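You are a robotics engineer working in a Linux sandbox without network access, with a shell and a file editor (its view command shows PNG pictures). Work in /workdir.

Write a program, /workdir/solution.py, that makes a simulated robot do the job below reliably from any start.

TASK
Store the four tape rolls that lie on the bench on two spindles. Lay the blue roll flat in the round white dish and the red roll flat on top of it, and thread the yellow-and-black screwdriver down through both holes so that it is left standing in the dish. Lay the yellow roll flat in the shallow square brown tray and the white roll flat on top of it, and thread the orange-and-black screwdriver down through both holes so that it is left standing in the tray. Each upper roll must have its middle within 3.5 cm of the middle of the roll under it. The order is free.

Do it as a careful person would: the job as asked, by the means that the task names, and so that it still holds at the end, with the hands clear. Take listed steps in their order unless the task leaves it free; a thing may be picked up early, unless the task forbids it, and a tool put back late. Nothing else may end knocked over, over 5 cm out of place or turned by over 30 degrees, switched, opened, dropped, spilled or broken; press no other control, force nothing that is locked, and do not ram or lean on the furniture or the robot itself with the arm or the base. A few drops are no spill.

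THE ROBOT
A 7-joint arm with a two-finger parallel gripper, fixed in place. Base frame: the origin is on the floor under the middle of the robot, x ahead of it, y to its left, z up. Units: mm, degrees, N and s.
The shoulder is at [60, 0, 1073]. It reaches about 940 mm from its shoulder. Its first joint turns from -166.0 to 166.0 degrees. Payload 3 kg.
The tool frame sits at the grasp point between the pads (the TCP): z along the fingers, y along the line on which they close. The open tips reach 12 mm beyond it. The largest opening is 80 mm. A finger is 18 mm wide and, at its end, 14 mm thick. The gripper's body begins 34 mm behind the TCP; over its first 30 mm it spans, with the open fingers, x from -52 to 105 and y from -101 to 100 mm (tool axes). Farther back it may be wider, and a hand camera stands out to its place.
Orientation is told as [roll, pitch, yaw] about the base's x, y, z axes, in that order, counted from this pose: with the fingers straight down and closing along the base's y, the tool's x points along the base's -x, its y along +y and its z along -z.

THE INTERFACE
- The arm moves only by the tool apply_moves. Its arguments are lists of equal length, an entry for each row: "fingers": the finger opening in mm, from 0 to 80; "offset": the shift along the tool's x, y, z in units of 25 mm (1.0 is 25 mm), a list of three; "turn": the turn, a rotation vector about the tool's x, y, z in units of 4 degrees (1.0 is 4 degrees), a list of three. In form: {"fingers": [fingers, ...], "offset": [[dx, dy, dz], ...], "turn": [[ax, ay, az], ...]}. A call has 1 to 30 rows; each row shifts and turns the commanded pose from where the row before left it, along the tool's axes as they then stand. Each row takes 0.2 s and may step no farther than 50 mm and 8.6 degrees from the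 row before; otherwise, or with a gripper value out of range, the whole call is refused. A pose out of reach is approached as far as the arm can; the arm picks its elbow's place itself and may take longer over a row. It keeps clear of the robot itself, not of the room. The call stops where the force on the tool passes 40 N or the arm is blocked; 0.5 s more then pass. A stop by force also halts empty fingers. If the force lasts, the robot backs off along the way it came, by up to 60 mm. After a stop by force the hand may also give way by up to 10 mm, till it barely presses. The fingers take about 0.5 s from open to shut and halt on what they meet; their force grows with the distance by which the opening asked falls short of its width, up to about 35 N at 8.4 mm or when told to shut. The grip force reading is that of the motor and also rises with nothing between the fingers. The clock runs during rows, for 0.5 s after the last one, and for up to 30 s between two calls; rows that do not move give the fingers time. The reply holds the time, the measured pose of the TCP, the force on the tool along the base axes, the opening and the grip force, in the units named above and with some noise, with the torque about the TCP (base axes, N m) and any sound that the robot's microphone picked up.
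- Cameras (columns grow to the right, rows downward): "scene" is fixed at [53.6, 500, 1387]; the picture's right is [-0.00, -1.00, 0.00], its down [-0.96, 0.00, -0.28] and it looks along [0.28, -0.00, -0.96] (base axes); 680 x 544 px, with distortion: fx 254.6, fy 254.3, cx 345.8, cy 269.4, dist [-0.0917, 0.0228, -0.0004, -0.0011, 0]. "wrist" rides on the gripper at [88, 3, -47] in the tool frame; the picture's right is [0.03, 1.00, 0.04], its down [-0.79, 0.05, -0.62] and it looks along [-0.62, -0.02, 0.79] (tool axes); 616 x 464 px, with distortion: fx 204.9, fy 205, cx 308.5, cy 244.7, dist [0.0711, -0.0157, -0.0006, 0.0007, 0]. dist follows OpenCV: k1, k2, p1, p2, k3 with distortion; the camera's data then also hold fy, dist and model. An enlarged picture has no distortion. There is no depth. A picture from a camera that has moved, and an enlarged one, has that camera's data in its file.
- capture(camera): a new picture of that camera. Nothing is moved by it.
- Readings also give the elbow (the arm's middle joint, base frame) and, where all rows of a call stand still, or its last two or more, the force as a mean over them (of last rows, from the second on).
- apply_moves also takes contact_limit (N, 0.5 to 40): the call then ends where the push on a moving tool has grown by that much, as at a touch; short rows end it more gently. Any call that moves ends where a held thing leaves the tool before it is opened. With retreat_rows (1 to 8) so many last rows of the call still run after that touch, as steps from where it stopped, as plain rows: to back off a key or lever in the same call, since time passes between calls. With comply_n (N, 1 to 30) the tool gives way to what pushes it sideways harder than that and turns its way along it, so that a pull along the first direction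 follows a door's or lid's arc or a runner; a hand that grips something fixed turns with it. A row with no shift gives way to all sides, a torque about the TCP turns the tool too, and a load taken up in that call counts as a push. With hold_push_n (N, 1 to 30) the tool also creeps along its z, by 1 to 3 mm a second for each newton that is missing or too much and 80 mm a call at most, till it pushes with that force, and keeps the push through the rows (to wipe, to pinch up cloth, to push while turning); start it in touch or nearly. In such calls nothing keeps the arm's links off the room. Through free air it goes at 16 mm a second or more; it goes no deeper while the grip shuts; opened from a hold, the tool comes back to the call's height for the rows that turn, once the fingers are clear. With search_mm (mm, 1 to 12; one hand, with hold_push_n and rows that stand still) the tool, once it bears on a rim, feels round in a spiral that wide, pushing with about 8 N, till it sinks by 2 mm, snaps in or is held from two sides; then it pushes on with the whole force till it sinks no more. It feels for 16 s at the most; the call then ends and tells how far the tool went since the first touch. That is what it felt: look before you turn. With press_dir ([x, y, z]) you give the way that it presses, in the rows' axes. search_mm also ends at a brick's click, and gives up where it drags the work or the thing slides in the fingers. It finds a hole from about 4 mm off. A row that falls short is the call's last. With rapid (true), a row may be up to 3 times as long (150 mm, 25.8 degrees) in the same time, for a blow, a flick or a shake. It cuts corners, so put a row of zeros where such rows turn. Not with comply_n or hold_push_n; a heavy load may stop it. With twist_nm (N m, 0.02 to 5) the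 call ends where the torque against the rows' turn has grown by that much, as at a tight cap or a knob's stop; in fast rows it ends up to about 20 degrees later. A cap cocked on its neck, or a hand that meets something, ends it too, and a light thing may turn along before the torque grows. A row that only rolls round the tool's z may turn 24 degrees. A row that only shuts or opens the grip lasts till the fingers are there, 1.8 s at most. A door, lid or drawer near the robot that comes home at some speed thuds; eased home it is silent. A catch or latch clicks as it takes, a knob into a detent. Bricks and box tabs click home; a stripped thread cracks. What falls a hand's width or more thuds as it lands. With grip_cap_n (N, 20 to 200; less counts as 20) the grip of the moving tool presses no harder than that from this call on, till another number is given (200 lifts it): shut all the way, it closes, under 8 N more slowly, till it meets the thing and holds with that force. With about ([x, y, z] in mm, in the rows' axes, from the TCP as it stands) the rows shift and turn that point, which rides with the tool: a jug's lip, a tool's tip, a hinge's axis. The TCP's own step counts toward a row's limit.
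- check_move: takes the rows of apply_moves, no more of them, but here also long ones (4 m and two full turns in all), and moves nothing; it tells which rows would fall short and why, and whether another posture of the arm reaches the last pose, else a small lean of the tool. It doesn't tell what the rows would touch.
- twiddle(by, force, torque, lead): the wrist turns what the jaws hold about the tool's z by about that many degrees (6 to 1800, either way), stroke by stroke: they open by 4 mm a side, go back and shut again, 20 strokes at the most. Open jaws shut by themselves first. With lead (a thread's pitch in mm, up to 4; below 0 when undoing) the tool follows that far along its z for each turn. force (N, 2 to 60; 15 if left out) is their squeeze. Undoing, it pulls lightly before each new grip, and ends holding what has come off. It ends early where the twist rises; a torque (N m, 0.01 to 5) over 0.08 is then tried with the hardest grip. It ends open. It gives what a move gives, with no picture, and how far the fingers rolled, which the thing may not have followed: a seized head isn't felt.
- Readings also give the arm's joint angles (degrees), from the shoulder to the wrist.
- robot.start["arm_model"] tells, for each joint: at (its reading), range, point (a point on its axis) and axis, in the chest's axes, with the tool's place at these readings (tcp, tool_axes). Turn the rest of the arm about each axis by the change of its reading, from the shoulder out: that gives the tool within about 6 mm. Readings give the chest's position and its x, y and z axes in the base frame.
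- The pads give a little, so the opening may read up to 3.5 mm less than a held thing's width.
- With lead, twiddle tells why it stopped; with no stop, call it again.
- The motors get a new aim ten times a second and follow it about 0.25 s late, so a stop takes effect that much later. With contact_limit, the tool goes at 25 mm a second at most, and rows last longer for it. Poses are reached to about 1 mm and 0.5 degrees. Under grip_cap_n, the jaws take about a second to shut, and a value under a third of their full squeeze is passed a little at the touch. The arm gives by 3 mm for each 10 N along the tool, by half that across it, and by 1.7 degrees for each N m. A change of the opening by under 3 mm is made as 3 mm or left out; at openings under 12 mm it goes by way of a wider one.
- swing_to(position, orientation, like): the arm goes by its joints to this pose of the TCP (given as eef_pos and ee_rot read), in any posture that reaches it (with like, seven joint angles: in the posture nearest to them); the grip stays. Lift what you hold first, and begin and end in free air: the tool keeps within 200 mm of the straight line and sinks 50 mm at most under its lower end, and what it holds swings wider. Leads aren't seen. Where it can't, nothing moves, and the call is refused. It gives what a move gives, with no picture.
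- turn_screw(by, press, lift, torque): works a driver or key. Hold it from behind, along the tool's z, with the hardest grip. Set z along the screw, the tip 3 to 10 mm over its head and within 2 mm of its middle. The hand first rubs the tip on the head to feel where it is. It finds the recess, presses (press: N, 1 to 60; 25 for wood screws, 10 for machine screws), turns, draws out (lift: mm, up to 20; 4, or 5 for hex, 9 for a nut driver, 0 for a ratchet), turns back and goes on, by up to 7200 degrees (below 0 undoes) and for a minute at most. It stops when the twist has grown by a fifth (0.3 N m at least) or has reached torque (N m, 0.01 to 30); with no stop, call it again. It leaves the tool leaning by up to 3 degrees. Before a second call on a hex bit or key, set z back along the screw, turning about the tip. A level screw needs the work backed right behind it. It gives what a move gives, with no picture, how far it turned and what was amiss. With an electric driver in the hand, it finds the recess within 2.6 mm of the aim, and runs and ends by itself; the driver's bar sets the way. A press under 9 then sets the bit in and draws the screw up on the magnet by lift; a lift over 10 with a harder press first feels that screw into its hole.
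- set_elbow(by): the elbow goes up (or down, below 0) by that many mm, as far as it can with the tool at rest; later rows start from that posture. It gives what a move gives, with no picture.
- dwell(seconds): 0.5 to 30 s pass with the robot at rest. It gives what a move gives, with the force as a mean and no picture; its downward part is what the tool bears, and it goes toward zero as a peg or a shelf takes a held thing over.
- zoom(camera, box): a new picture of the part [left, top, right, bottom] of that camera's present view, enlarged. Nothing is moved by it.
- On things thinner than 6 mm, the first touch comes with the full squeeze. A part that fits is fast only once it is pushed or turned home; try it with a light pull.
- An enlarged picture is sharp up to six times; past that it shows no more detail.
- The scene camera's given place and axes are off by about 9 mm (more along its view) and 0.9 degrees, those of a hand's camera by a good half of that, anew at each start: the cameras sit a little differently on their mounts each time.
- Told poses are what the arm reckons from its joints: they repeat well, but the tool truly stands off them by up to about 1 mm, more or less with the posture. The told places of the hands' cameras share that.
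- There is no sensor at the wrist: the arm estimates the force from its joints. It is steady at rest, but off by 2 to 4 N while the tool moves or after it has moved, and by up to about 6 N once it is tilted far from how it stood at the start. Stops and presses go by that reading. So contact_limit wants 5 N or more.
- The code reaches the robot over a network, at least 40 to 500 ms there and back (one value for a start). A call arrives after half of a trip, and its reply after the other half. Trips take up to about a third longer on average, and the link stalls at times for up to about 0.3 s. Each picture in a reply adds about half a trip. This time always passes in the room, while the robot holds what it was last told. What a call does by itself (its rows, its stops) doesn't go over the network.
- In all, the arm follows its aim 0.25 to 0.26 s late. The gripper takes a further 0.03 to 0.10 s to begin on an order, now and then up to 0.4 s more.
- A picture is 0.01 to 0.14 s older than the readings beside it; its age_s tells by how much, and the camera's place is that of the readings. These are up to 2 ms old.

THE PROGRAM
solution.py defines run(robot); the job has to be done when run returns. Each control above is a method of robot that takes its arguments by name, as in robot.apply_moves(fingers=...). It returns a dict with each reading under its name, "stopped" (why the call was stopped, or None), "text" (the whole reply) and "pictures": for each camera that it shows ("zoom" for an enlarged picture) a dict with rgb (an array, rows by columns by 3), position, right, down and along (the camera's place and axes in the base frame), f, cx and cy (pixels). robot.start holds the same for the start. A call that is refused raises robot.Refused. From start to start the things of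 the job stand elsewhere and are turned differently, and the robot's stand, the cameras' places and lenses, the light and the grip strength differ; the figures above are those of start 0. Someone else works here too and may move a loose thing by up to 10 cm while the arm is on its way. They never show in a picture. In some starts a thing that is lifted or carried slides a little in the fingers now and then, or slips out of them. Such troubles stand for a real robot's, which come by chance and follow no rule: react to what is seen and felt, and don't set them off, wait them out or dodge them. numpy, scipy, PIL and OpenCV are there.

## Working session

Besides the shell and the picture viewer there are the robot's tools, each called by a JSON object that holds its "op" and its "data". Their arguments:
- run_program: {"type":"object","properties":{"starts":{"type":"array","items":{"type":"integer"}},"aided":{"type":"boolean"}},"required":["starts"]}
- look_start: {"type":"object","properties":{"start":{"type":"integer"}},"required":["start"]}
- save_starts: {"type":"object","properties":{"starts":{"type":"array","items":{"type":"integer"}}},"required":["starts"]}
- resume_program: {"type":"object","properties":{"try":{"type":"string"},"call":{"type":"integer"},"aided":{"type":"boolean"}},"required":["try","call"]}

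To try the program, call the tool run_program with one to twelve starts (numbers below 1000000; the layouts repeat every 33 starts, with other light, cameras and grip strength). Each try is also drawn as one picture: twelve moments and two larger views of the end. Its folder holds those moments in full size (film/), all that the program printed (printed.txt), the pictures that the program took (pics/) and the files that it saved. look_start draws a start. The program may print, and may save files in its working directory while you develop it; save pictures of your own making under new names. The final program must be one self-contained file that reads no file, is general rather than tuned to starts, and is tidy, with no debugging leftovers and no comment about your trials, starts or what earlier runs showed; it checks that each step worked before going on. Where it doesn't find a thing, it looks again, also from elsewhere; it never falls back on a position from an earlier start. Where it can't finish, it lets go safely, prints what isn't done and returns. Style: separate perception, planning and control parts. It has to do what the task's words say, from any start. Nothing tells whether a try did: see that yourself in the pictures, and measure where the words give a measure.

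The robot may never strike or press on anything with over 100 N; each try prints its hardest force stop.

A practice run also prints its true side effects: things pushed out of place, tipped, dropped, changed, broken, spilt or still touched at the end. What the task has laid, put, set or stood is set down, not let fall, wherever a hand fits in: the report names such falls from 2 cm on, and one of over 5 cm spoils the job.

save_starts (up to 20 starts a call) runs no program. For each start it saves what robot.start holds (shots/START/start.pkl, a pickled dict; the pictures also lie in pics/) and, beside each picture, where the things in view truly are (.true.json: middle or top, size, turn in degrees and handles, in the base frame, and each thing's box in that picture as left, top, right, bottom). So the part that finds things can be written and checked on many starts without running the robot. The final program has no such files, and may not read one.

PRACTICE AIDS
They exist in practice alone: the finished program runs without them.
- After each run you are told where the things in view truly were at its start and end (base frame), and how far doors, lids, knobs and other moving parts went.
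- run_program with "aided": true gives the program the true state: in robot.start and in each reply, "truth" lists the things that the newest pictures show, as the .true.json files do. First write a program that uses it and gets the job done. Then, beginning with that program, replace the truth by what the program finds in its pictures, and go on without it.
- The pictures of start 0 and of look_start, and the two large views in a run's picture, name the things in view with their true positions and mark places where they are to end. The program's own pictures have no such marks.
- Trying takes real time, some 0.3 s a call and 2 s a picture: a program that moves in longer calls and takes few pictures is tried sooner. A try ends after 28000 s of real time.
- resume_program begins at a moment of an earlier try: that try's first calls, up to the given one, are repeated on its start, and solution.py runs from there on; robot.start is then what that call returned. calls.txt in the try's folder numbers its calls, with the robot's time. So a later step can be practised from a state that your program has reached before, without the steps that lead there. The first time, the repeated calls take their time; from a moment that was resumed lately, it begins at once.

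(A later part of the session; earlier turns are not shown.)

```bash
cd /workdir; cat runs/053_start243/calls.txt | tail -22 | cut -c1-220; cat src/d_plan.py
```

```text
112 192.9 s apply_moves
113 194.6 s apply_moves
114 194.8 s capture
115 200.9 s apply_moves
116 201.2 s capture
117 202.9 s apply_moves
118 203.1 s capture
119 206.2 s apply_moves
120 207.7 s apply_moves
121 212.3 s apply_moves
122 212.5 s capture
123 218.6 s apply_moves
124 218.9 s capture
125 224.6 s apply_moves
126 224.8 s capture
127 227.8 s apply_moves
128 235.1 s apply_moves
129 237.8 s apply_moves
130 239.2 s dwell
131 240.6 s apply_moves
132 242.1 s apply_moves
133 248.6 s apply_moves
HAND_SPHERES = np.array(                                    # x, y, z, radius in the tool frame
    [(0, y, -52, 18) for y in np.linspace(-84, 84, 8)]
    + [(x, y, -42, 8) for x in (-10, 10) for y in (-93, 93)]
    + [(0, y, -72, 32) for y in np.linspace(-71, 71, 5)]
    + [(-37, y, -53, 16) for y in (-25, 0, 25)]
    + [(100, 0, -60, 25), (65, 0, -90, 18)]                 # camera and bracket
    + [(0, 0, -125, 52), (0, 50, -130, 40), (0, -50, -130, 40), (0, 0, -190, 54), (0, 0, -250, 54)],
    float)

CAMERA = np.array([88.0, 0.0, -47.0])                       # roughly, in the tool frame

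ROLL_GRIP_DEPTH = 14.0      # of the TCP under a roll's upper face
DRIVER_GRIP = 37.0          # of the TCP from a screwdriver's butt
RIM_NUDGE = 2.0             # a screwdriver is leant so far into the rim, lest it fall against that and skid
ROLL_OPENING, ROLL_RELEASE, DRIVER_OPENING, DRIVER_RELEASE = 38.0, 27.0, 45.0, 62.0
TUG_LENGTH = 60.0           # by which a roll is drawn out from under an obstacle

Option = namedtuple("Option", "cost poses")
Load = namedtuple("Load", "name frame")                     # a held thing, in the tool frame


def finger_spheres(opening):
    return np.array([(0, side * (opening / 2 + out), z, radius) for side in (-1, 1)
                     for out, z, radius in ((6, 3, 9), (9, -11, 11), (12, -25, 14))], float)


def grip_sizes(name, station):
    """The thickness of a thing and the opening to grip it with; `station` is the grip's x in its frame."""
    if name in ROLLS:
        return 16.0, ROLL_OPENING
    return (5.5, 17.0) if station > HANDLE_LENGTH[name] else (31.0, DRIVER_OPENING)


def thing_spheres(name, frame):
    """A roll or a screwdriver as spheres."""
    if name in DRIVERS:
        handle = HANDLE_LENGTH[name]
        stations = np.append(np.linspace(15, handle - 10, 6), np.linspace(handle + 12, DRIVER_LENGTH[name] - 3, 6))
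        middles, radii = np.outer(stations, heading(0.0)), np.repeat([HANDLE_RADIUS + 1, SHAFT_RADIUS + 1], 6)
    else:
        rims = [circle(ROLL_RADIUS - 7, height, 12)[0] for height in (8, ROLL_HEIGHT - 8)]
        middles = np.vstack([*rims, circle(ROLL_RADIUS - ROLL_HEIGHT / 2, ROLL_HEIGHT / 2, 8)[0]])
        radii = np.repeat([8.0, ROLL_HEIGHT / 2], [24, 8])
    return np.column_stack([frame.place(middles), radii])


def columns(name, frame):
    """A thing as upright cylinders: x, y, height of the top, radius."""
    if name in DRIVERS:
        spheres = thing_spheres(name, frame)
        return spheres + spheres[:, 3:] * [0, 0, 1, 0]
    if name == TRAY:
        steps = np.linspace(-1, 1, 13)
        rim = [(a, b) for a in steps for b in steps if max(abs(a), abs(b)) == 1] * (TRAY_HALF - 2.5)
        return np.array([(*frame.place([x, y, TRAY_HEIGHT]), 3.0) for x, y in rim])
    if name == DISH:
        return np.array([(*frame.place(DISH_HEIGHT * UP), DISH_RADIUS)])
    sin, cos = np.sin(np.radians(frame.tilt())), abs(frame.axes[2, 2])
    top = frame.place(ROLL_HEIGHT / 2 * UP) + (ROLL_HEIGHT / 2 * cos + ROLL_RADIUS * sin) * UP
    return np.array([(*top, ROLL_RADIUS + 5 * sin)])


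def carried(spheres, poses):
    """Spheres of the tool frame at each of the poses."""
    middles = spheres[:, :3] @ pose_axes(poses).transpose(0, 2, 1) + poses[:, None, :3]
    return np.concatenate([middles, np.broadcast_to(spheres[:, 3:], (*middles.shape[:2], 1))], 2)


def corrected(pose, name, before, after):
    """The pose, moved as the thing's frame has been."""
    if name in ROLLS:
        return shifted(pose, middle_of(name, after) - middle_of(name, before))
    swing = wrap(bearing(after.axes[:, 0]) - bearing(before.axes[:, 0]))
    return np.array([*after.place(before.local(pose[:3])), pose[3] + swing, *pose[4:]])


class Planner:
    """Chooses grips and paths that the arm can follow and that keep it clear of the things."""

    def __init__(self, kinematics, scene, arm):
        self.kinematics, self.scene, self.arm = kinematics, scene, arm

    # ---- judging candidates ----

    def _gaps(self, spheres, obstacles, floor):
        """Least distance of spheres [n, m, 4] from upright cylinders and from a level over the bench."""
        gaps = (spheres[..., 2] - spheres[..., 3]).min(1) - self.scene.bench - floor
        if len(obstacles):
            offset = np.float32(spheres[:, :, None, :3]) - np.float32(obstacles[:, :3])
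            beside, above = np.hypot(offset[..., 0], offset[..., 1]) - np.float32(obstacles[:, 3]), offset[..., 2]
            distance = np.hypot(hinge(beside), hinge(above)) + np.minimum(np.maximum(beside, above), 0)
            gaps = np.minimum(gaps, (distance.min(2) - spheres[..., 3]).min(1))
        return gaps

    def _tall_gaps(self, spheres):
        distances = self.scene.tall.query(spheres[..., :3], eps=0.05, distance_upper_bound=170.0)[0]
        return (distances - spheres[..., 3]).min(1, initial=999.0)

    def _hidden(self, poses, target):
        """Cost of having tall obstacles between the camera at these poses and `target`."""
        eyes = carried(np.append(CAMERA, 0.0)[None], np.asarray(poses))
        cones = eyes + np.linspace(0.1, 0.9, 9)[:, None] * (np.append(target, BORE_RADIUS) - eyes)
        return 8 * hinge(10 - self._tall_gaps(cones))

    def _brink(self, name, points):
        """Cost of holding a thing where, if it slipped, it would fall from these points; screwdrivers roll far."""
        inside = np.maximum(self.scene.front.local(points)[..., 0], -20.0)
        if name in DRIVERS:
            inside -= 0.35 * (points[..., 2] - self.scene.bench)
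        return hinge(110 - inside) + 4 * hinge(50 - inside)

    def _obstacles(self, without=()):
        parts = [columns(name, frame) for name, frame in self.scene.things.items() if name not in without]
        return np.vstack(parts) if parts else np.zeros((0, 4))

    def _judge(self, paths, opening=None, touching=(), in_transit=False, clutter=CLUTTER_HEIGHT):
        """Cost of each path [n, waypoints, 6]; infinite where the arm could not follow it.

        Fingers and load may come near the things named in `touching`. Unless the paths are for
        transit, the way to their first waypoint only sets the arm's posture.
        """
        solid, avoided = self._obstacles(), self._obstacles(touching)
        fingers = finger_spheres(self.arm.width if opening is None else opening)
        tips = np.vstack([fingers, thing_spheres(*self.arm.load)]) if self.arm.load else fingers

        def clearances(poses, links):
            body, ends = np.concatenate([carried(HAND_SPHERES, poses), links], 1), carried(tips, poses)
            return np.array([self._gaps(body, solid, clutter),
                             self._gaps(ends, avoided, clutter if in_transit else -30.0),
                             self._tall_gaps(np.concatenate([body, ends[:, :len(fingers)]], 1)),
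                             self._tall_gaps(ends[:, len(fingers):])])

        least = np.array([[-6.0], [-6.0], [-20.0], [-20.0]])
        if in_transit:
            links = self.kinematics.wrist_and_forearm(self.arm.joints[None])[0]
            least = np.minimum(least, clearances(self.arm.pose[None], links) - 1)
        joints = np.tile(self.arm.joints, (len(paths), 1))
        corners = np.concatenate([np.tile(self.arm.pose, (len(paths), 1, 1)), paths], 1)
        worst, summed, riskiest = np.zeros((3, len(paths)))
        for leg in range(paths.shape[1]):
            start, change = corners[:, leg], corners[:, leg + 1] - corners[:, leg]
            lengths = np.maximum(np.linalg.norm(change[:, :3], axis=1), 2.4 * np.abs(change[:, 3:]).max(1))
            steps = int(lengths.max() / 35) + 1
            for step in range(1, steps + 1):
                poses = start + change * step / steps
                joints, short = self.kinematics.follow(joints, poses)
                if not (in_transit or leg or step == steps):
                    continue
                links, spare = self.kinematics.wrist_and_forearm(joints)
                gaps = clearances(poses, links)
                body, ends, tall = gaps[0], gaps[1], gaps[2:]
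                cost = (3 * hinge(35 - body) + 30 * hinge(5 - body)
                        + 4 * hinge((25 if in_transit else 15) - ends) + 30 * hinge(2 - ends)
                        + 0.5 * hinge(100 - tall.min(0)) + (4 * hinge(40 - tall) + 20 * hinge(10 - tall)).sum(0)
                        + 3 * hinge(20 - self.kinematics.room(joints)) + 4 * hinge(15 - spare)
                        + hinge(np.abs(joints[:, 2]) - 50))
                aloft = self.arm.load and (in_transit or not leg)
                risk = self._brink(self.arm.load.name, poses[:, :3]) / 3 if aloft else 0.0
                summed += (cost + risk) * lengths / steps / 300
                riskiest = np.maximum(riskiest, risk)
                worst = np.maximum(worst, np.where((short < 1.5) & (gaps > least).all(0), cost, np.inf))
        return worst + summed + riskiest

    def _best(self, options, purpose, limit=np.inf, seeing=None, **conditions):
        """The poses of the option that costs least; the point `seeing` should be in view from its first."""
        paths = np.array([option.poses for option in options])
        costs = self._judge(paths, **conditions) + [option.cost for option in options] if options else [np.inf]
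        if seeing is not None:
            costs += self._hidden(paths[:, 0], seeing)
        if options: note_plan(self, purpose, costs, paths)  #DEV
        if not min(costs) < limit:
            raise OutOfReach(f"there is no clear way to {purpose}")
        return paths[np.argmin(costs)]

    def _yaws(self, point, step=15.0):
        return np.round(self.kinematics.azimuth(point) / step) * step + np.arange(-120.0, 211.0, step)

    def _turning(self, pose):
        return np.abs(pose[3:] - self.arm.pose[3:]).sum() / 12

    # ---- paths and viewpoints ----

    def route(self, goal):
        """Waypoints from the present pose to `goal`, no higher than they need to be."""
        start, shoulder = self.arm.pose, self.kinematics.shoulder
        direct = np.array([[goal]])
        if self._judge(direct, in_transit=True)[0] < 10:
            return direct[0]
        options = [Option(0.0, [start, goal, goal])]
        for rise, inward, (early, late) in product((0, 30, 70, 120, 190), (0, 60, 140, 240),
                                                   ((0, 1), (0.5, 1), (1, 1), (0, 0.5))):
            vias = []
            for end, share in ((start, early), (goal, late)):
                pull = min(inward, hinge(level_distance(end, shoulder) - 400))
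                position = end[:3] - pull * heading(self.kinematics.azimuth(end))
                position[2] = max(start[2], goal[2]) + rise
                vias.append(np.append(position, start[3:] + share * (goal[3:] - start[3:])))
            options.append(Option(5 + rise / 4 + inward / 10 + 4 * (early + 1 - late), [*vias, goal]))
        return self._best(options, "travel", in_transit=True)

    def station(self, azimuth):
        """Poses high over the bench: one to survey it from, and three beside that one for depth."""
        options = []
        for radius, aside in product((505, 460, 410, 360), (0, -7, 7)):
            yaw = azimuth + aside
            first = make_pose(self.kinematics.shoulder + radius * heading(yaw) + 140 * UP, yaw, -3.0)
            options.append(Option((505 - radius) / 2 + 2 * abs(aside),
                                  [first] + [shifted(first, 45 * heading(yaw + way)) for way in (-60, 0, 60)]))
        return self._best(options, "survey the bench")

    def rest_pose(self):
        """A pose in free air at which the upper arm stands upright, so that it can turn about itself."""
        options = []
        for aside, (radius, height) in product((0, -15, 15, -30, 30), ((545, -30), (515, -90), (565, 30))):
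            yaw = self.kinematics.azimuth(self.arm.pose) + aside
            options.append(Option(abs(aside) / 3 + abs(height + 30) / 6,
                                  [make_pose(self.kinematics.shoulder + radius * heading(yaw) + height * UP, yaw)]))
        return self._best(options, "straighten the arm")[0]

    def viewpoint(self, target, distance, yaws=None, pitches=(0.0,), roll=0.0, limit=np.inf):
        """A pose from which the hand camera sees `target` past the fingers and their load."""
        load, aside = self.arm.load, 0.0
        if load and load.name in ROLLS:
            aside = -0.4 * distance * np.sign(load.frame.origin[1])
        options = []
        yaws = self._yaws(target) if yaws is None else wrap(yaws, self.kinematics.azimuth(target) + 45)
        for yaw, pitch, slope, farther in product(yaws, pitches, (0.2, 0.45) if load else (0.45, 0.7), (0, 70)):
            pose, ahead = make_pose(target, yaw, pitch, roll), distance + farther
            pose[:3] -= pose_axes(pose) @ [CAMERA[0] - slope * (ahead - CAMERA[2]), aside, ahead]
            cost = self._turning(pose) + np.linalg.norm(pose[:3] - self.arm.pose[:3]) / 20 + farther / 3
            options.append(Option(cost + abs(pitch - pitches[0]), [pose]))
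        return self._best(options, "get a view", limit, seeing=target)[0]

    # ---- rolls ----

    def _pinches(self, roll):
        """Paths [yaw, kind of grip] from a pose to look from down to a pinch of the roll's wall."""
        axis = roll.axes[:, 2]
        lean = Rotation.align_vectors(axis, UP)[0].as_matrix()
        middle = roll.place((ROLL_HEIGHT - ROLL_GRIP_DEPTH) * UP)
        yaws, paths = self._yaws(middle), []
        for yaw, side, pitch in product(yaws, (-1, 1), (0, 12, 24, -8, -14)):
            axes = lean @ pose_axes(make_pose(middle, yaw, pitch))
            grip = frame_pose(Frame(middle + side * WALL_MIDDLE * axes[:, 1], axes), yaw)
            paths.append([shifted(grip, 36 * axis - 45 * axes[:, 2]), shifted(grip, 36 * axis), grip])
        return np.reshape(paths, (len(yaws), -1, 3, 6))

    def roll_grip(self, name, limit=np.inf):
        """Poses to look from, to pause just over the roll and to pinch it, such that it can be set down too."""
        paths = self._pinches(self.scene.things[name])
        later = np.zeros(paths.shape[1])
        if BELOW[name] in self.scene.things:
            onward = self._pinches(Frame(self.scene.seat(name)))
            costs = self._judge(onward.reshape(-1, 3, 6), ROLL_RELEASE, THINGS).reshape(onward.shape[:2])
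            later = np.minimum(costs.min(0), 2000) + np.abs(onward[0, :, 0, 5])
        middle = middle_of(name, self.scene.things[name])
        swung = middle + 1.5 * (paths[:, :, -1, :3] - middle)       # a slipping roll swings past its pinch
        costs = later - later.min() + self._brink(name, swung)
        options = [Option(cost + self._turning(path[0]), path)
                   for cost, path in zip(costs.ravel(), paths.reshape(-1, 3, 6))]
        return self._best(options, f"grip the {name}", limit, seeing=middle, opening=ROLL_OPENING, touching=[name])

    def _ways_to_room(self, point):
        """Level offsets from a point to the places that rolls have left, or else towards the bench's front."""
        others = [middle_of(*thing) for thing in self.scene.things.items()]
        return ([(berth.origin - point) * [1, 1, 0] for berth in self.scene.berths[ROLLS]
                 if all(level_distance(berth.origin, other) > ROLL_RADIUS for other in others)]
                or [-TUG_LENGTH * self.scene.front.axes[:, 0]])

    def roll_tug(self, name):
        """Poses to look from, over and in the roll's bore with shut fingers, drawn into the open, and raised."""
        middle = middle_of(name, self.scene.things[name])
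        options = []
        for way in map(unit, self._ways_to_room(middle)):
            drawn = thing_spheres(name, Frame(TUG_LENGTH * way) @ self.scene.things[name])[None]
            crowding = (20 * hinge(10 - self._gaps(drawn, self._obstacles([name]), -50)[0])
                        + 3 * hinge(80 - self._tall_gaps(drawn + [0, 0, 110, 0])[0]))
            for aside, pitch, roll in product(range(-30, 31, 10), (-10, -18, -25, -31), (0, -7, 7)):
                yaw = wrap(bearing(-way) + aside, self.kinematics.azimuth(middle) + 45)
                pose = make_pose(middle - 3 * UP, yaw, pitch, roll)
                back = -pose_axes(pose)[:, 2]
                hooked = shifted(pose, 12 * unit(back * [1, 1, 0]))
                pulled = shifted(pose, (TUG_LENGTH + 21) * way + 4 * UP)     # rising, so as not to wedge the roll
                options.append(Option(crowding + abs(aside) + abs(roll) + abs(pitch),
                                      [shifted(hooked, 125 * back), shifted(hooked, 25 * back), hooked,
                                       pulled, shifted(pulled, 50 * back - 15 * way)]))
        return self._best(options, f"draw out the {name}", 1200, middle, opening=0.0, touching=[name], clutter=-10.0)

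    def flat_pose(self, place, yaw):
        """The pose near that yaw at which the held thing lies at the frame `place`, a roll turned any way."""
        name, held = self.arm.load
        if name in ROLLS:
            axes = pose_axes(make_pose(place.origin, yaw)) @ held.axes
            place = Frame(place.origin, Rotation.align_vectors(UP, axes[:, 2])[0].as_matrix() @ axes)
        return frame_pose(place @ held.inverse(), yaw)

    def _share_in_view(self, pose, seat):
        """How much of a seat's rim the camera sees past the held roll."""
        tool = pose_frame(pose)
        eye, rim = tool.place(CAMERA), seat + circle(WALL_MIDDLE, 0, 36)[0]
        x, y, z = (tool @ self.arm.load.frame).local(np.linspace(rim, eye, 30)).T
        blocked = ((np.hypot(x, y) < ROLL_RADIUS + 4) & (z > -4) & (z < ROLL_HEIGHT + 4)).any(1)
        inward, _, ahead = ((rim - eye) @ tool.axes * [-1, 1, 1]).T
        return np.mean(~blocked & (inward > -0.1 * ahead) & (inward < 1.2 * ahead))

    def laying(self):
        """Poses from which to see the held roll's seat, over that seat, and on it."""
        name = self.arm.load.name
        seat = self.scene.seat(name)
        choose = partial(self._best, purpose=f"lay the {name}", opening=ROLL_RELEASE,
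                         touching=[other for other in SPINDLE_OF[name] if other != TRAY])
        poses = [self.flat_pose(Frame(seat), yaw) for yaw in self._yaws(seat, 10.0)]
        leaving = self._tall_gaps(carried(HAND_SPHERES, np.array(poses)) + [0, 0, 36, 0])
        pose = choose([Option(self._turning(pose) + 3 * hinge(40 - gap) + 20 * hinge(10 - gap), [pose])
                       for pose, gap in zip(poses, leaving)])[0]
        lowest = max(self.scene.bench + CLUTTER_HEIGHT + 25 - seat[2], 22.0)
        options = []
        for aside, way, height in product((12, 45, 80), range(0, 360, 30), {lowest, max(lowest, 45.0), 95.0}):
            look = shifted(pose, aside * heading(way) + height * UP)
            share = self._share_in_view(look, seat)
            if share > 0.35:
                cost = 400 * hinge(0.65 - share) + (aside + height) / 10 + 2 * hinge(45 - height)
                options += [Option(cost + 42 - hover, [look, shifted(pose, hover * UP)])
                            for hover in ((42,) if BELOW[name] == TRAY else (42, 12))]
        return *choose(options, seeing=seat), pose

    def withdrawal(self, name):
        """Poses with the fingers off a thing that they have let go, and as far back from there as there is room."""
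        back = -self.arm.frame.axes[:, 2]
        free = shifted(self.arm.pose, 36 * (UP if name in ROLLS else back))
        poses = np.array([shifted(free, distance * back) for distance in (0, 15, 30, 45)])
        gaps = self._tall_gaps(carried(HAND_SPHERES, poses))
        return free, poses[np.minimum.accumulate(gaps) >= min(gaps[0] - 1, 20)][-1]

    def putting_aside(self):
        """Poses over a free berth, and with the held thing lying there."""
        name = self.arm.load.name
        options = []
        for berth in self.scene.berths[kind_of(name)]:
            for yaw in self._yaws(berth.origin, 15.0 if name in ROLLS else 150.0):
                pose = self.flat_pose(berth, yaw)
                over = shifted(pose, np.clip(self.arm.pose[2] - pose[2], 80, 180) * UP)
                options.append(Option(self._turning(pose) + level_distance(pose, self.arm.pose) / 5, [over, pose]))
        return self._best(options, f"put the {name} aside", opening=self.arm.width + 11, clutter=25.0)

    # ---- screwdrivers ----

    def driver_grip(self, name):
        """Poses to look from, to pause just over the handle, and to grip it with the camera at its butt."""
        driver = self.scene.things[name]
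        point = driver.place([DRIVER_GRIP, 0, 0])
        yaw = wrap(bearing(driver.axes[:, 0]), self.kinematics.azimuth(point) + 45)
        options = []
        for pitch, roll, inward in product((0, -4, 4), (0, 4, -4, 8, -8), (0, 20)):
            grip = make_pose(point, yaw, dip(driver.axes[:, 0]) + pitch, roll)
            back = -pose_axes(grip)[:, 2]
            grip = shifted(grip, (2 + abs(roll) / 4) * back)
            look = shifted(grip, 95 * back - inward * heading(self.kinematics.azimuth(point)))
            options.append(Option(4 * abs(pitch) + 4 * abs(roll) + inward / 2, [look, shifted(grip, 35 * back), grip]))
        return self._best(options, f"grip the {name}", opening=DRIVER_OPENING, touching=[name])

    def driver_fetch(self, name):
        """For a screwdriver that lies too far or awkwardly: any grip that will do to shift it."""
        driver, handle = self.scene.things[name], HANDLE_LENGTH[name]
        options = []
        for station, way, pitch, roll in product((22, 42, 60, handle - 14, handle + 16), (1, -1),
                                                 (0, 15, 30, 38), range(0, 37, 3)):
            point = driver.place([station, 0, 0])
            azimuth = self.kinematics.azimuth(point)
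            yaw = wrap(bearing(way * driver.axes[:, 0]), azimuth + 45)
            grip = make_pose(point, yaw, dip(way * driver.axes[:, 0]) + pitch, roll * np.sign(wrap(azimuth - yaw)))
            slant = np.radians(np.abs(grip[4:]))
            lowest = ((grip_sizes(name, station)[1] / 2 + 14) * np.sin(slant[0])
                      + (12 * np.cos(slant[1]) + 9 * np.sin(slant[1])) * np.cos(slant[0]))
            back = -pose_axes(grip)[:, 2]
            clearance = np.interp(roll, (6, 18), (1.0, -2.8))   # a rolled hand grips deep enough only from the bench
            shy = hinge(self.scene.bench + clearance + lowest - point[2]) / back[2]
            grip = shifted(grip, shy * back)
            cost = (8 * shy + 25 * hinge(shy - 6) + 2 * roll + pitch / 2
                    + abs(station - 55) / 3 + 25 * (station > handle))
            options.append(Option(cost, [shifted(grip, 90 * back - 15 * heading(azimuth)),
                                         shifted(grip, 32 * back), grip]))
        return self._best(options, f"reach the {name}", opening=DRIVER_OPENING, touching=[name], clutter=-10.0)

    def driver_shift(self):
        """Poses that take the held screwdriver, just off the bench, to where it can be gripped well."""
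        name, held = self.arm.load
        middle = middle_of(name, self.arm.frame @ held)
        way = min(self._ways_to_room(middle), key=np.linalg.norm)
        raised = shifted(self.arm.pose, 6 * UP)
        obstacles = self._obstacles()
        options = []
        for share, swing in product(np.linspace(0, 1, 9), range(-90, 91, 15)):
            goal = raised.copy()
            goal[:3] = middle + share * way + turn(swing * UP) @ (raised[:3] - middle)
            goal[3] += swing
            moved = pose_frame(goal) @ held
            point = moved.place([DRIVER_GRIP, 0, 0])
            twist = wrap(bearing(moved.axes[:, 0]) - self.kinematics.azimuth(point) - 45)
            gap = self._gaps(thing_spheres(name, moved)[None], obstacles, -50)[0]
            cost = (5 * hinge(level_distance(point, self.kinematics.shoulder) - 750) + 10 * hinge(abs(twist) - 130)
                    + 10 * hinge(40 - gap) + abs(swing) + share * np.linalg.norm(way) / 4)
            options.append(Option(cost, [raised, goal]))
        return self._best(options, f"shift the {name}", clutter=-10.0)

    def driver_pose(self, tip, yaw, lean, toward):
        """The pose near that yaw at which the held screwdriver stands on `tip` and leans that way."""
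        name, held = self.arm.load
        axes = pose_axes(make_pose(tip, yaw, 90.0))
        wanted = -np.sin(np.radians(lean)) * heading(toward) - np.cos(np.radians(lean)) * UP
        axes = Rotation.align_vectors(wanted, axes @ held.axes[:, 0])[0].as_matrix() @ axes
        return frame_pose(Frame(tip - axes @ held.place([DRIVER_LENGTH[name], 0, 0]), axes), yaw)

    def threading(self):
        """Poses with the tip over the bore and on its floor, leant to the rim, withdrawn, and raised."""
        name = self.arm.load.name
        floor, rim = self.scene.bore(name)
        depth = rim[2] - floor[2]
        top_heavy = depth < DRIVER_LENGTH[name] - HANDLE_LENGTH[name]   # then it must stand steeply, near the wall
        thickness, off_middle = (SHAFT_RADIUS, 24.0) if top_heavy else (COLLAR_RADIUS, 3.5)
        options = []
        for yaw, aside, slant in product(self._yaws(floor, 10.0), (0, -50, 50, -90, 90, -125, 125), (4.0, 8.0)):
            toward = yaw + 180 + aside
            play = BORE_RADIUS - thickness + RIM_NUDGE + (rim - floor) @ heading(toward)
            foot = np.clip(play - depth * np.tan(np.radians(slant + 3)), 0, off_middle)
            tip, lean = floor + foot * heading(toward), np.degrees(np.arctan((play - foot) / depth))
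            slant = min(slant, lean - 3)        # while it goes in
            over = self.driver_pose(rim + 32 * UP + 4 * (slant - 4) * heading(toward), yaw, slant, toward)
            standing, leant = (self.driver_pose(tip, yaw, angle, toward) for angle in (slant, lean))
            withdrawn = shifted(leant, 40 * heading(yaw) + 25 * UP)
            cost = 3 * self._turning(over) + abs(aside) / 4 + 2 * hinge(abs(aside) - 90) + 20 * abs(slant - 4)
            options.append(Option(cost + 3 * lean, [over, standing, leant, withdrawn, shifted(withdrawn, 70 * UP)]))
        return self._best(options, f"thread the {name}", opening=DRIVER_RELEASE, touching=SPINDLE_OF[name])
```

View /workdir/runs/053_start243/film.png

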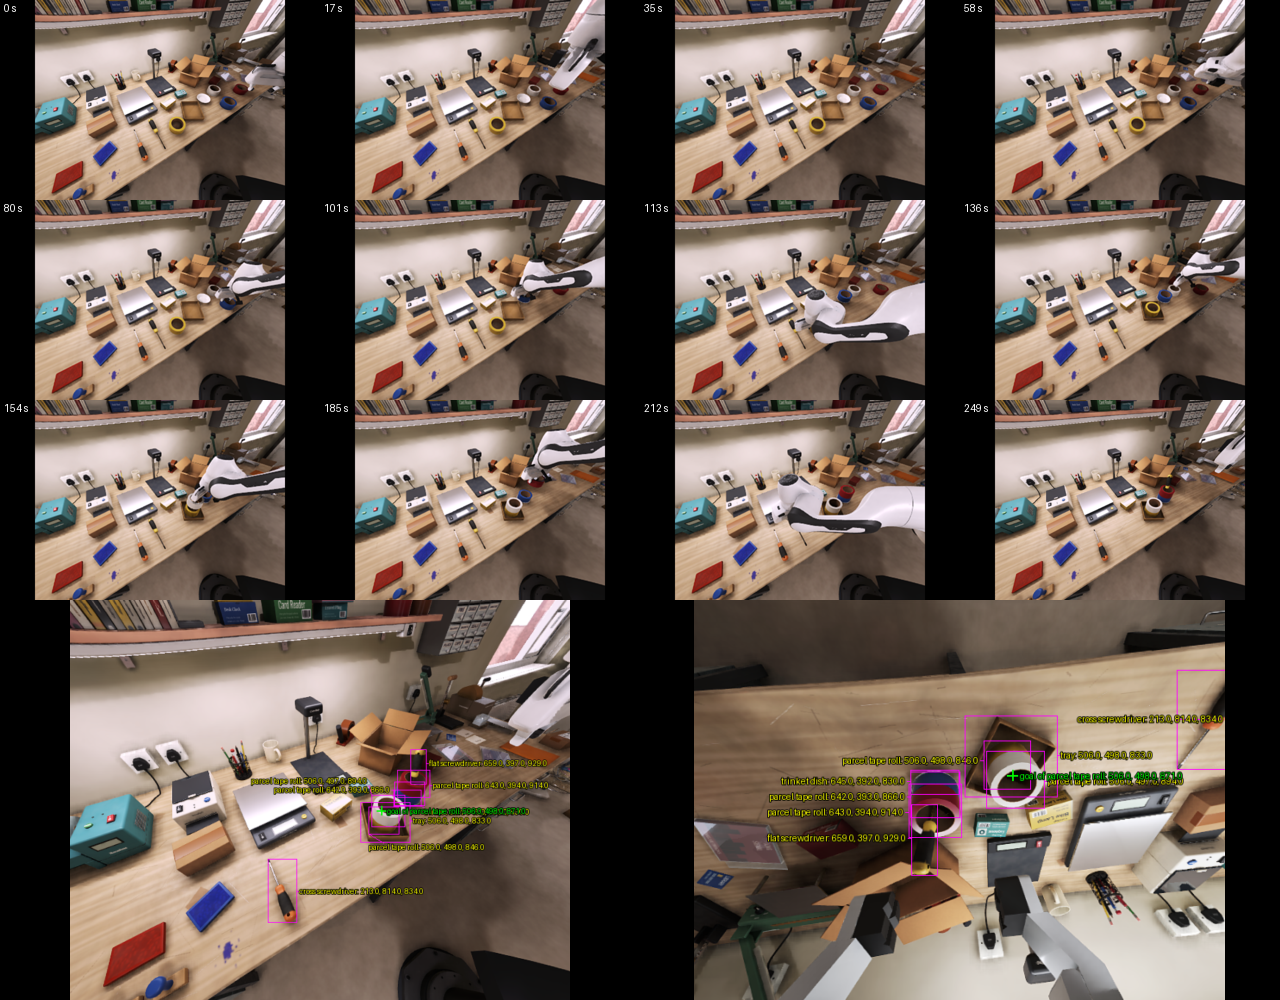

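```bash
cd /workdir && cat dev/build.sh dev/tail.py dev/resume.sh; cat src/e_ctrl.py; cat src/c_kin.py; sh dev/build.sh
```

```text
cd /workdir; cat src/a_head.py src/b*_*.py src/c_kin.py src/d_plan.py src/e_ctrl.py src/f_job.py dev/tail.py > dev/S.py; cp dev/S.py solution.py


import pickle,time,traceback,itertools
KEY={'blue roll':'blue','red roll':'red','yellow roll':'yellow','white roll':'white',DISH:'dish',TRAY:'tray',DRIVERS[0]:'sy',DRIVERS[1]:'so'}
def parse(things,prev=None):
    o={};rolls=[]
    for x in things:
        n=x['name']
        if n=='parcel tape roll': rolls.append(x)
        elif n=='trinket dish' and 'centre' in x:o['dish']=x
        elif n=='brown tray':o['tray']=dict(x,centre=x['top'])
        elif n=='tray':o['tray']=x
        elif n=='flat screwdriver':o['sy']=x
        elif n=='cross screwdriver':o['so']=x
    names=['blue','red','yellow','white']
    if 0<len(rolls)<4 and prev and all(k in prev for k in names):
        names=min(itertools.combinations(names,len(rolls)),key=lambda c:sum(np.linalg.norm(np.subtract(prev[k]['centre'],r['centre']))**.3 for k,r in zip(c,rolls)))
    for k,r in zip(names,rolls):o[k]=r
    return o
def true_frame(n,x,B,tool=None):
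    c=np.array(x['centre'],float); A=turn([0,0,x['yaw']])
    if n in DRIVERS:
        if x['tilt']<2 and c[2]<B+18: return lying(n,[*(c-A[:,0]*DRIVER_LENGTH[n]/2)[:2],B],x['yaw'])
        if tool is not None: c=c+3.2*tool.axes[:,2]
        d=unit(c-np.array(x['handles'][0])); A=turn(bearing(d)*UP)@turn([0,-np.degrees(np.arcsin(d[2])),0])
        return Frame(c-A[:,0]*DRIVER_LENGTH[n]/2,A)
    return Frame([c[0],c[1],c[2]-24 if n in ROLLS else B],A)
class Spy:
    def __init__(s,r):
        s.r=r; s.start=r.start; s.Refused=r.Refused; s.t=parse(r.start.get('truth',[])); s.job=None
        s.log=[('start',{},{k:(v if k!='pictures' else {c:{a:b for a,b in p.items() if a!='rgb'} for c,p in v.items()}) for k,v in r.start.items()})]
        s.B=s.t['dish']['foot_top_z'][0] if 'dish' in s.t else 0
    def __getattr__(s,n):
        def f(**kw):
            rep=getattr(s.r,n)(**kw); s.t.update(parse(rep.get('truth',[]),s.t)); j=s.job
            tag='/'.join(x.name for x in traceback.extract_stack() if x.name[0]=='_' and x.name not in('_run_module_as_main','_run_code','_attempt','_bring','_apply','_follow') or x.name in('find','feel','grip'))
            if n=='capture': kw=dict(kw,state=dict(things={k:(v.origin,v.axes) for k,v in j.scene.things.items()},load=j.arm.load and (j.arm.load.name,j.arm.load.frame.origin,j.arm.load.frame.axes),bench=j.scene.bench,front=j.scene.front and (j.scene.front.origin,j.scene.front.axes),mount=(j.scene.mount.origin,j.scene.mount.axes)),true=dict(s.t))
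            s.log.append((n,dict(kw,tag=tag),{k:(v if k!='pictures' else {c:{a:b for a,b in p.items() if a!='rgb'} for c,p in v.items()}) for k,v in rep.items()}))
            if rep.get('stopped'): note('stopped',tag,rep['stopped'][:90])
            return rep
        return f
SPY=None; OUT=None
def note(*a):
    if SPY: print(len(SPY.log)-1,*a,file=OUT,flush=True)
    elif OUT: print(*a,file=OUT)
def true_error(name,frame,tool=None):
    if not SPY or KEY[name] not in SPY.t: return ''
    x=SPY.t[KEY[name]]; t=true_frame(name,x,SPY.B,tool)
    if name in DRIVERS: return 'err %s tip %s'%((frame.place([37,0,0])-t.place([37,0,0])).round(1),(frame.place([210,0,0])-t.place([210,0,0])).round(1))
    return 'err %s tilt %.1f/%s'%((frame.place(24*UP)-t.place(24*UP)).round(1),frame.tilt(),x.get('tilt'))
def note_seen(name,best):
    note(' seen',name,*(('%.2f %.2f'%(best.score,best.seen),best.frame.origin.round(),true_error(name,best.frame)) if best else ['NONE']))
def note_held(name,tool,held,best):
    f=tool.inverse()@best.frame
    note(' held',name,'%.2f %.2f'%(best.score,best.seen),held.origin.round(1),f.origin.round(1),true_error(name,best.frame,tool),'| was',true_error(name,tool@held,tool))
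def note_plan(planner,purpose,costs,paths):
    note(' plan',purpose,'cost %.0f'%costs.min(),'ok %d/%d'%(np.isfinite(costs).sum(),len(costs)),paths[np.argmin(costs)][-1 if purpose!='travel' else 0].round(),'cpu %.0f'%time.process_time())
np.set_printoptions(suppress=True,linewidth=200)
real_run=run; real_init=Job.__init__
def spy_init(self,robot): real_init(self,robot); robot.job=self
def run(robot):
    global SPY,OUT
    SPY=Spy(robot); OUT=open('dev.txt','w'); Job.__init__=spy_init
    try: real_run(SPY)
    except Exception: note(traceback.format_exc()); print(traceback.format_exc()[-600:])
    finally:
        note('END',{k:(np.round(v['centre']).tolist(),v.get('tilt')) for k,v in SPY.t.items()},'bench err %.1f'%(SPY.job.scene.bench-SPY.B))
        OUT.close(); pickle.dump(SPY.log,open('log.pkl','wb')); np.save('tall.npy',SPY.job.scene.tall.data)
# dev/resume.sh DEVRUN 'python statements on job' : solution.py for resume_program with the beliefs of that dev run's end
cd /workdir; sh dev/build.sh; dev/py - "$1" "$2" <<'P' >> solution.py
import sys,pickle,base64,numpy as np,data,S
run='runs/'+sys.argv[1]; L=pickle.load(open(run+'/log.pkl','rb')); E=data.load(run); first=[e for e in E if e.front][0]
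st=[kw['state'] for n,kw,r in L if n=='capture'][-1]
blob=dict(start=L[0][2],state=st,tall=np.load(run+'/tall.npy'),first={k:(v.origin,v.axes) for k,v in first.things.items()})
print('''
import base64
BLOB=pickle.loads(base64.b64decode(%r))
def spy_init(job,robot):
    now=robot.start; robot.start=BLOB['start']; real_init(job,robot); robot.job=job; robot.log[0]=('start',{},dict(BLOB['start']))
    robot.t=dict(parse(BLOB['start']['truth'])); robot.B=robot.t['dish']['foot_top_z'][0]
    job.arm._read(now,job.planner.kinematics.azimuth(np.array(now['eef_pos']))+45); job.arm.opening=job.arm.width if job.arm.width>36 else 0.
    sc,st=job.scene,BLOB['state']; sc.bench=st['bench']; sc.mount=Frame(*st['mount']); sc.front=Frame(*st['front']); sc.tall=cKDTree(BLOB['tall'])
    sc.things={k:Frame(*v) for k,v in BLOB['first'].items()}
    for k in sc.things: sc._note_berth(k); sc.last_seen[k]=sc.things[k]
    sc.things={k:Frame(*v) for k,v in st['things'].items()}
    job.observer.survey=lambda:job.arm.pause(.5)
    %s
'''%(base64.b64encode(pickle.dumps(blob)).decode(),sys.argv[2]))
P
# ======================================================================================
# Control
# ======================================================================================

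class Slipped(Exception):
    """The held thing has left the fingers; `frame` is where it was last."""

    def __init__(self, name, frame):
        super().__init__(f"the {name} has slipped out of the fingers")
        self.name, self.frame = name, frame


class Slid(Exception):
    """The held thing no longer lies in the fingers as it must."""


class Arm:
    """The robot's calls, in terms of tool poses."""

    def __init__(self, robot):
        self.robot = robot
        self.load = None
        self._read(robot.start, 0.0)
        self.opening = min(self.width, 80.0)

    def _read(self, reply, near_yaw):
        axes = Rotation.from_euler("xyz", reply["ee_rot"], degrees=True).as_matrix() @ FINGERS_DOWN
        self.frame = Frame(reply["eef_pos"], axes)
        self.pose = frame_pose(self.frame, near_yaw)
        self.joints = np.array(reply["joint angles"], float)
        self.width = float(reply["width"])

    def _call(self, control, near_yaw, **arguments):
        """Returns why the robot stopped, if it did."""
        try:
            reply = control(**arguments)
        except self.robot.Refused as refusal:
            raise Setback(f"a move was refused: {refusal}") from refusal
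        self._read(reply, near_yaw)
        return reply["stopped"]

    def _apply(self, poses, **options):
        """One call with a row for each pose."""
        frames = [self.frame, *map(pose_frame, poses)]
        steps = [here.inverse() @ there for here, there in zip(frames, frames[1:])]
        turns = Rotation.from_matrix([step.axes for step in steps]).as_rotvec(degrees=True)
        return self._call(self.robot.apply_moves, (self.pose[3] + poses[-1][3]) / 2,
                          fingers=[float(self.opening)] * len(steps),
                          offset=[(step.origin / 25).tolist() for step in steps],
                          turn=(turns / 4).tolist(), **options)

    def _follow(self, waypoints, stride, **options):
        """Along straight lines, `stride` mm a row; returns why the robot stopped, if it did."""
        poses, start, stopped = [], self.pose, None
        row_turn = min(8.0, stride / 4 + 1)
        for goal in waypoints:
            change = goal - start
            rows = int(max(np.linalg.norm(change[:3]) / stride, np.abs(change[3:]).sum() / row_turn)) + 1
            poses += [start + change * (row + 1) / rows for row in range(rows)]
            start = goal
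        while poses and not stopped:
            stopped, poses = self._apply(poses[:30], **options), poses[30:]
            if self.load and stopped:
                self.pause(0.5)
            self._check_load()
        return stopped

    def _check_load(self):
        if self.load and self.width < 1.5:
            (name, held), self.load = self.load, None
            raise Slipped(name, self.frame @ held)

    def move(self, *waypoints, stride=None):
        """Through free air."""
        stopped = self._follow(waypoints, stride or (25.0 if self.load else 40.0))
        if stopped:
            raise Setback(f"a move was cut short: {stopped}")
        if np.abs(self.pose - waypoints[-1]).max() > 6:
            raise Setback("the arm fell short of a pose")

    def feel(self, *waypoints, stride=5.0, force=7.0):
        """Slowly, stopping at a touch; returns whether there was one."""
        return bool(self._follow(waypoints, stride, contact_limit=force))

    def pause(self, seconds):
        self._call(self.robot.dwell, self.pose[3], seconds=seconds)

    def twisted(self):
        """Whether the arm has drifted into a posture in which it would soon meet the ends of its joints."""
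        return self.joints[1] < 0 or abs(self.joints[2]) > 35

    def untwist(self):
        """Raises the elbow and turns the upper arm straight, with the tool at rest."""
        self._call(self.robot.set_elbow, self.pose[3], by=300)
        if abs(self.joints[2]) > 110:       # from there, with the elbow at its highest, the swing would wind it further
            self._call(self.robot.set_elbow, self.pose[3], by=-6)
        note('untwist', self.joints, self.pose.round())  #DEV
        swivel, lean, twist, *others = self.joints.tolist()
        orientation = Rotation.from_matrix(self.frame.axes @ FINGERS_DOWN).as_euler("xyz", degrees=True).tolist()
        self._call(self.robot.swing_to, self.pose[3], position=self.frame.origin.tolist(), orientation=orientation,
                   like=[wrap(swivel + twist), float(lean * np.cos(np.radians(twist))), 0.0, *others])
        note('untwisted', self.joints, self.pose.round())  #DEV

    def grip(self, opening):
        self.opening = opening
        self._apply([self.pose] * 3)

    def shot(self):
        """A picture of the hand camera, with the palm and the fingers as its screens."""
        picture = self.robot.capture(camera="wrist")["pictures"]["wrist"]
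        screens = [[(x, y, z) for y in (-100, 100)
                    for x, z in ((-52, -36), (-18, -33), (18, -35), (30, -50), (-52, -50))]]
        for side in (-1, 1):
            screens.append([(x, side * (self.width / 2 + y), z) for x in (-11, 11)
                            for y, z in ((-2, 14), (15, 14), (29, -34), (-2, -34))])
        return Shot(picture, [self.frame.place(corners) for corners in screens])


# ======================================================================================
# Planning
# ======================================================================================

class Kinematics:
    """The arm's model, evaluated for many postures at once."""

    def __init__(self, start):
        model = start["arm_model"]
        chest = Frame(start["chest position"], np.array(start["chest axes"]).T)
        self.home = np.array(model["at"])
        self.limits = np.array(model["range"])
        self.points = chest.place(model["point"])
        self.axes = unit(np.array(model["axis"]) @ chest.axes.T)
        self.tool = chest @ Frame(model["tcp"], np.array(model["tool_axes"]).T)
        self.shoulder, elbow, wrist = self.points[[0, 3, 5]]
        bend = np.degrees(np.arccos(unit(elbow - self.shoulder) @ unit(wrist - elbow)))
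        self.limits[3, 0] = self.home[3] - bend + 2.0      # the elbow never goes past straight

    def azimuth(self, point):
        return bearing(np.asarray(point[:3]) - self.shoulder)

    def forward(self, joints):
        """Tool positions, tool axes, joint points and joint axes of postures [n, 7]."""
        rotation = np.tile(np.eye(3), (len(joints), 1, 1))
        shift = np.zeros((len(joints), 3))
        points, axes = [], []
        for point, axis, angle in zip(self.points, self.axes, (joints - self.home).T):
            points.append(rotation @ point + shift)
            axes.append(rotation @ axis)
            rotation = rotation @ turn(angle[:, None] * axis)
            shift = points[-1] - rotation @ point
        return (rotation @ self.tool.origin + shift, rotation @ self.tool.axes,
                np.stack(points, 1), np.stack(axes, 1))

    def follow(self, joints, poses):
        """Postures reached from `joints` by the least motion, and by how much each falls short."""
        lever = 200.0
        wanted = pose_axes(poses)
        for rounds_left in (3, 2, 1, 0):
            position, axes, joint_points, joint_axes = self.forward(joints)
            twist = Rotation.from_matrix(wanted @ axes.transpose(0, 2, 1)).as_rotvec()
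            error = np.hstack([poses[:, :3] - position, lever * twist])
            if not rounds_left:
                break
            jacobian = np.concatenate([np.cross(joint_axes, position[:, None] - joint_points),
                                       lever * joint_axes], 2)
            normal = jacobian.transpose(0, 2, 1) @ jacobian + 60.0 * np.eye(6)
            step = np.degrees(jacobian @ np.linalg.solve(normal, error[..., None]))[..., 0]
            step /= np.maximum(np.abs(step).max(1, keepdims=True) / 15.0, 1.0)
            joints = np.clip(joints + step, *self.limits.T)
        return joints, np.linalg.norm(error, axis=1)

    def room(self, joints):
        """How far each posture is from the nearest end of a joint's range, the straight elbow aside."""
        room = np.abs(joints[..., None] - self.limits)
        room[:, 3, 0] = np.inf
        return room.min((1, 2))

    def wrist_and_forearm(self, joints):
        """Spheres [n, m, 4] round the wrist and forearm, and the reach that is left in the arm."""
        _, _, points, axes = self.forward(joints)
        elbow, wrist, along, side = points[:, 3], points[:, 5], axes[:, 4], axes[:, 5]
        layout = np.array([(0, 0, 58), (0, 45, 58), (0, 85, 56), (70, 80, 54), (140, 55, 58),
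                           (210, 15, 66), (290, 0, 66)], float)
        centres = (wrist[:, None] - layout[:, :1] * along[:, None] + layout[:, 1:2] * side[:, None])
        radii = np.broadcast_to(layout[:, 2:], centres.shape[:2] + (1,))
        spare = (np.linalg.norm(elbow - self.shoulder, axis=1) + np.linalg.norm(wrist - elbow, axis=1)
                 - np.linalg.norm(wrist - self.shoulder, axis=1))
        return np.concatenate([centres, radii], 2), spare
```

{"op": "run_program", "data": {"starts": [243], "aided": true}}

```text
start 243: the program ran to its end; ended at 245 s after 130 calls; force stops 0; side effects: none; picture: runs/054_start243/film.png
truly, at the start (base frame, mm): parcel tape roll middle [615.0, 208.0, 842.0], turned -155.0 degrees; trinket dish middle [644.0, 392.0, 830.0], turned -144.0 degrees; parcel tape roll middle [811.0, 39.0, 842.0], turned 82.0 degrees; flat screwdriver middle [293.0, 722.0, 834.0], turned -142.0 degrees; trinket dish top [644.0, 392.0, 826.0], turned -144.0 degrees; parcel tape roll middle [359.0, 601.0, 842.0], turned 159.0 degrees; brown tray top [506.0, 498.0, 822.0], turned 11.0 degrees; parcel tape roll middle [758.0, 289.0, 842.0], turned -125.0 degrees; cross screwdriver middle [213.0, 814.0, 834.0], turned 39.0 degrees; tray middle [506.0, 498.0, 833.0], turned 11.0 degrees; order carton front flap middle [893.0, 357.0, 956.0], turned to 162.7 degrees (shut 0.0, open 170.0)
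truly, at the end (base frame, mm): parcel tape roll middle [641.0, 396.0, 866.0], turned -126.0 degrees; trinket dish middle [644.0, 393.0, 830.0], turned -144.0 degrees; parcel tape roll middle [643.0, 395.0, 914.0], turned 12.0 degrees; flat screwdriver middle [660.0, 399.0, 930.0], turned -170.0 degrees; parcel tape roll middle [506.0, 498.0, 846.0], turned -174.0 degrees; parcel tape roll middle [506.0, 497.0, 894.0], turned -131.0 degrees; cross screwdriver middle [213.0, 814.0, 834.0], turned 39.0 degrees; tray middle [506.0, 498.0, 833.0], turned 11.0 degrees
truly, parts that move: order carton front flap turns from 0 (shut) to 170 (open) degrees: 162.7 at the start, 162.7 to 162.7 on the way, 162.7 at the end; order carton left flap turns from 0 (shut) to 170 (open) degrees: 154 at the start, 154 to 154 on the way, 154 at the end; barcode scanner power switch turns from -10 (shut) to 10 (open) degrees: -10 at the start, -10 to -10 on the way, -10 at the end; postal scale tare button slides from 0 (shut) to 3 (open) mm: -0 at the start, -0 to -0 on the way, -0 at the end; postal scale power switch turns from -10 (shut) to 10 (open) degrees: -10 at the start, -10 to -10 on the way, -10 at the end; order carton back flap turns from 0 (shut) to 170 (open) degrees: 150.6 at the start, 150.6 to 150.6 on the way, 150.6 at the end
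Setback: the yellow screwdriver has slid in the fingers.
Setback: there is no clear way to put the yellow screwdriver aside.
Setback: there is no clear way to put the yellow screwdriver aside.
Setback: there is no clear way to put the yellow screwdriver aside.
Setback: there is no clear way to put the yellow screwdriver aside.
Setback: there is no clear way to put the yellow screwdriver aside.
Setback: there is no clear way to put the yellow screwdriver aside.
Setback: there is no clear way to put the yellow screwdriver aside.
Setback: there is no clear way to put the yellow screwdriver aside.
Setback: there is no clear way to put the yellow screwdriver aside.
Setback: there is no clear way to put the yellow screwdriver aside.
Setback: there is no clear way to put the yellow screwdriver aside.
Setback: there is no clear way to put the yellow screwdriver aside.
Setback: there is no clear way to put the yellow screwdriver aside.
Setback: there is no clear way to put the yellow screwdriver aside.
Setback: there is no clear way to put the yellow screwdriver aside.
Setback: there is no clear way to put the yellow screwdriver aside.
Setback: there is no clear way to put the yellow screwdriver aside.
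Setback: there is no clear way to put the yellow screwdriver aside.
Setback: there is no clear way to put the yellow screwdriver aside.
Setback: there is no clear way to put the yellow screwdriver aside.
Not in place: orange screwdriver.
```

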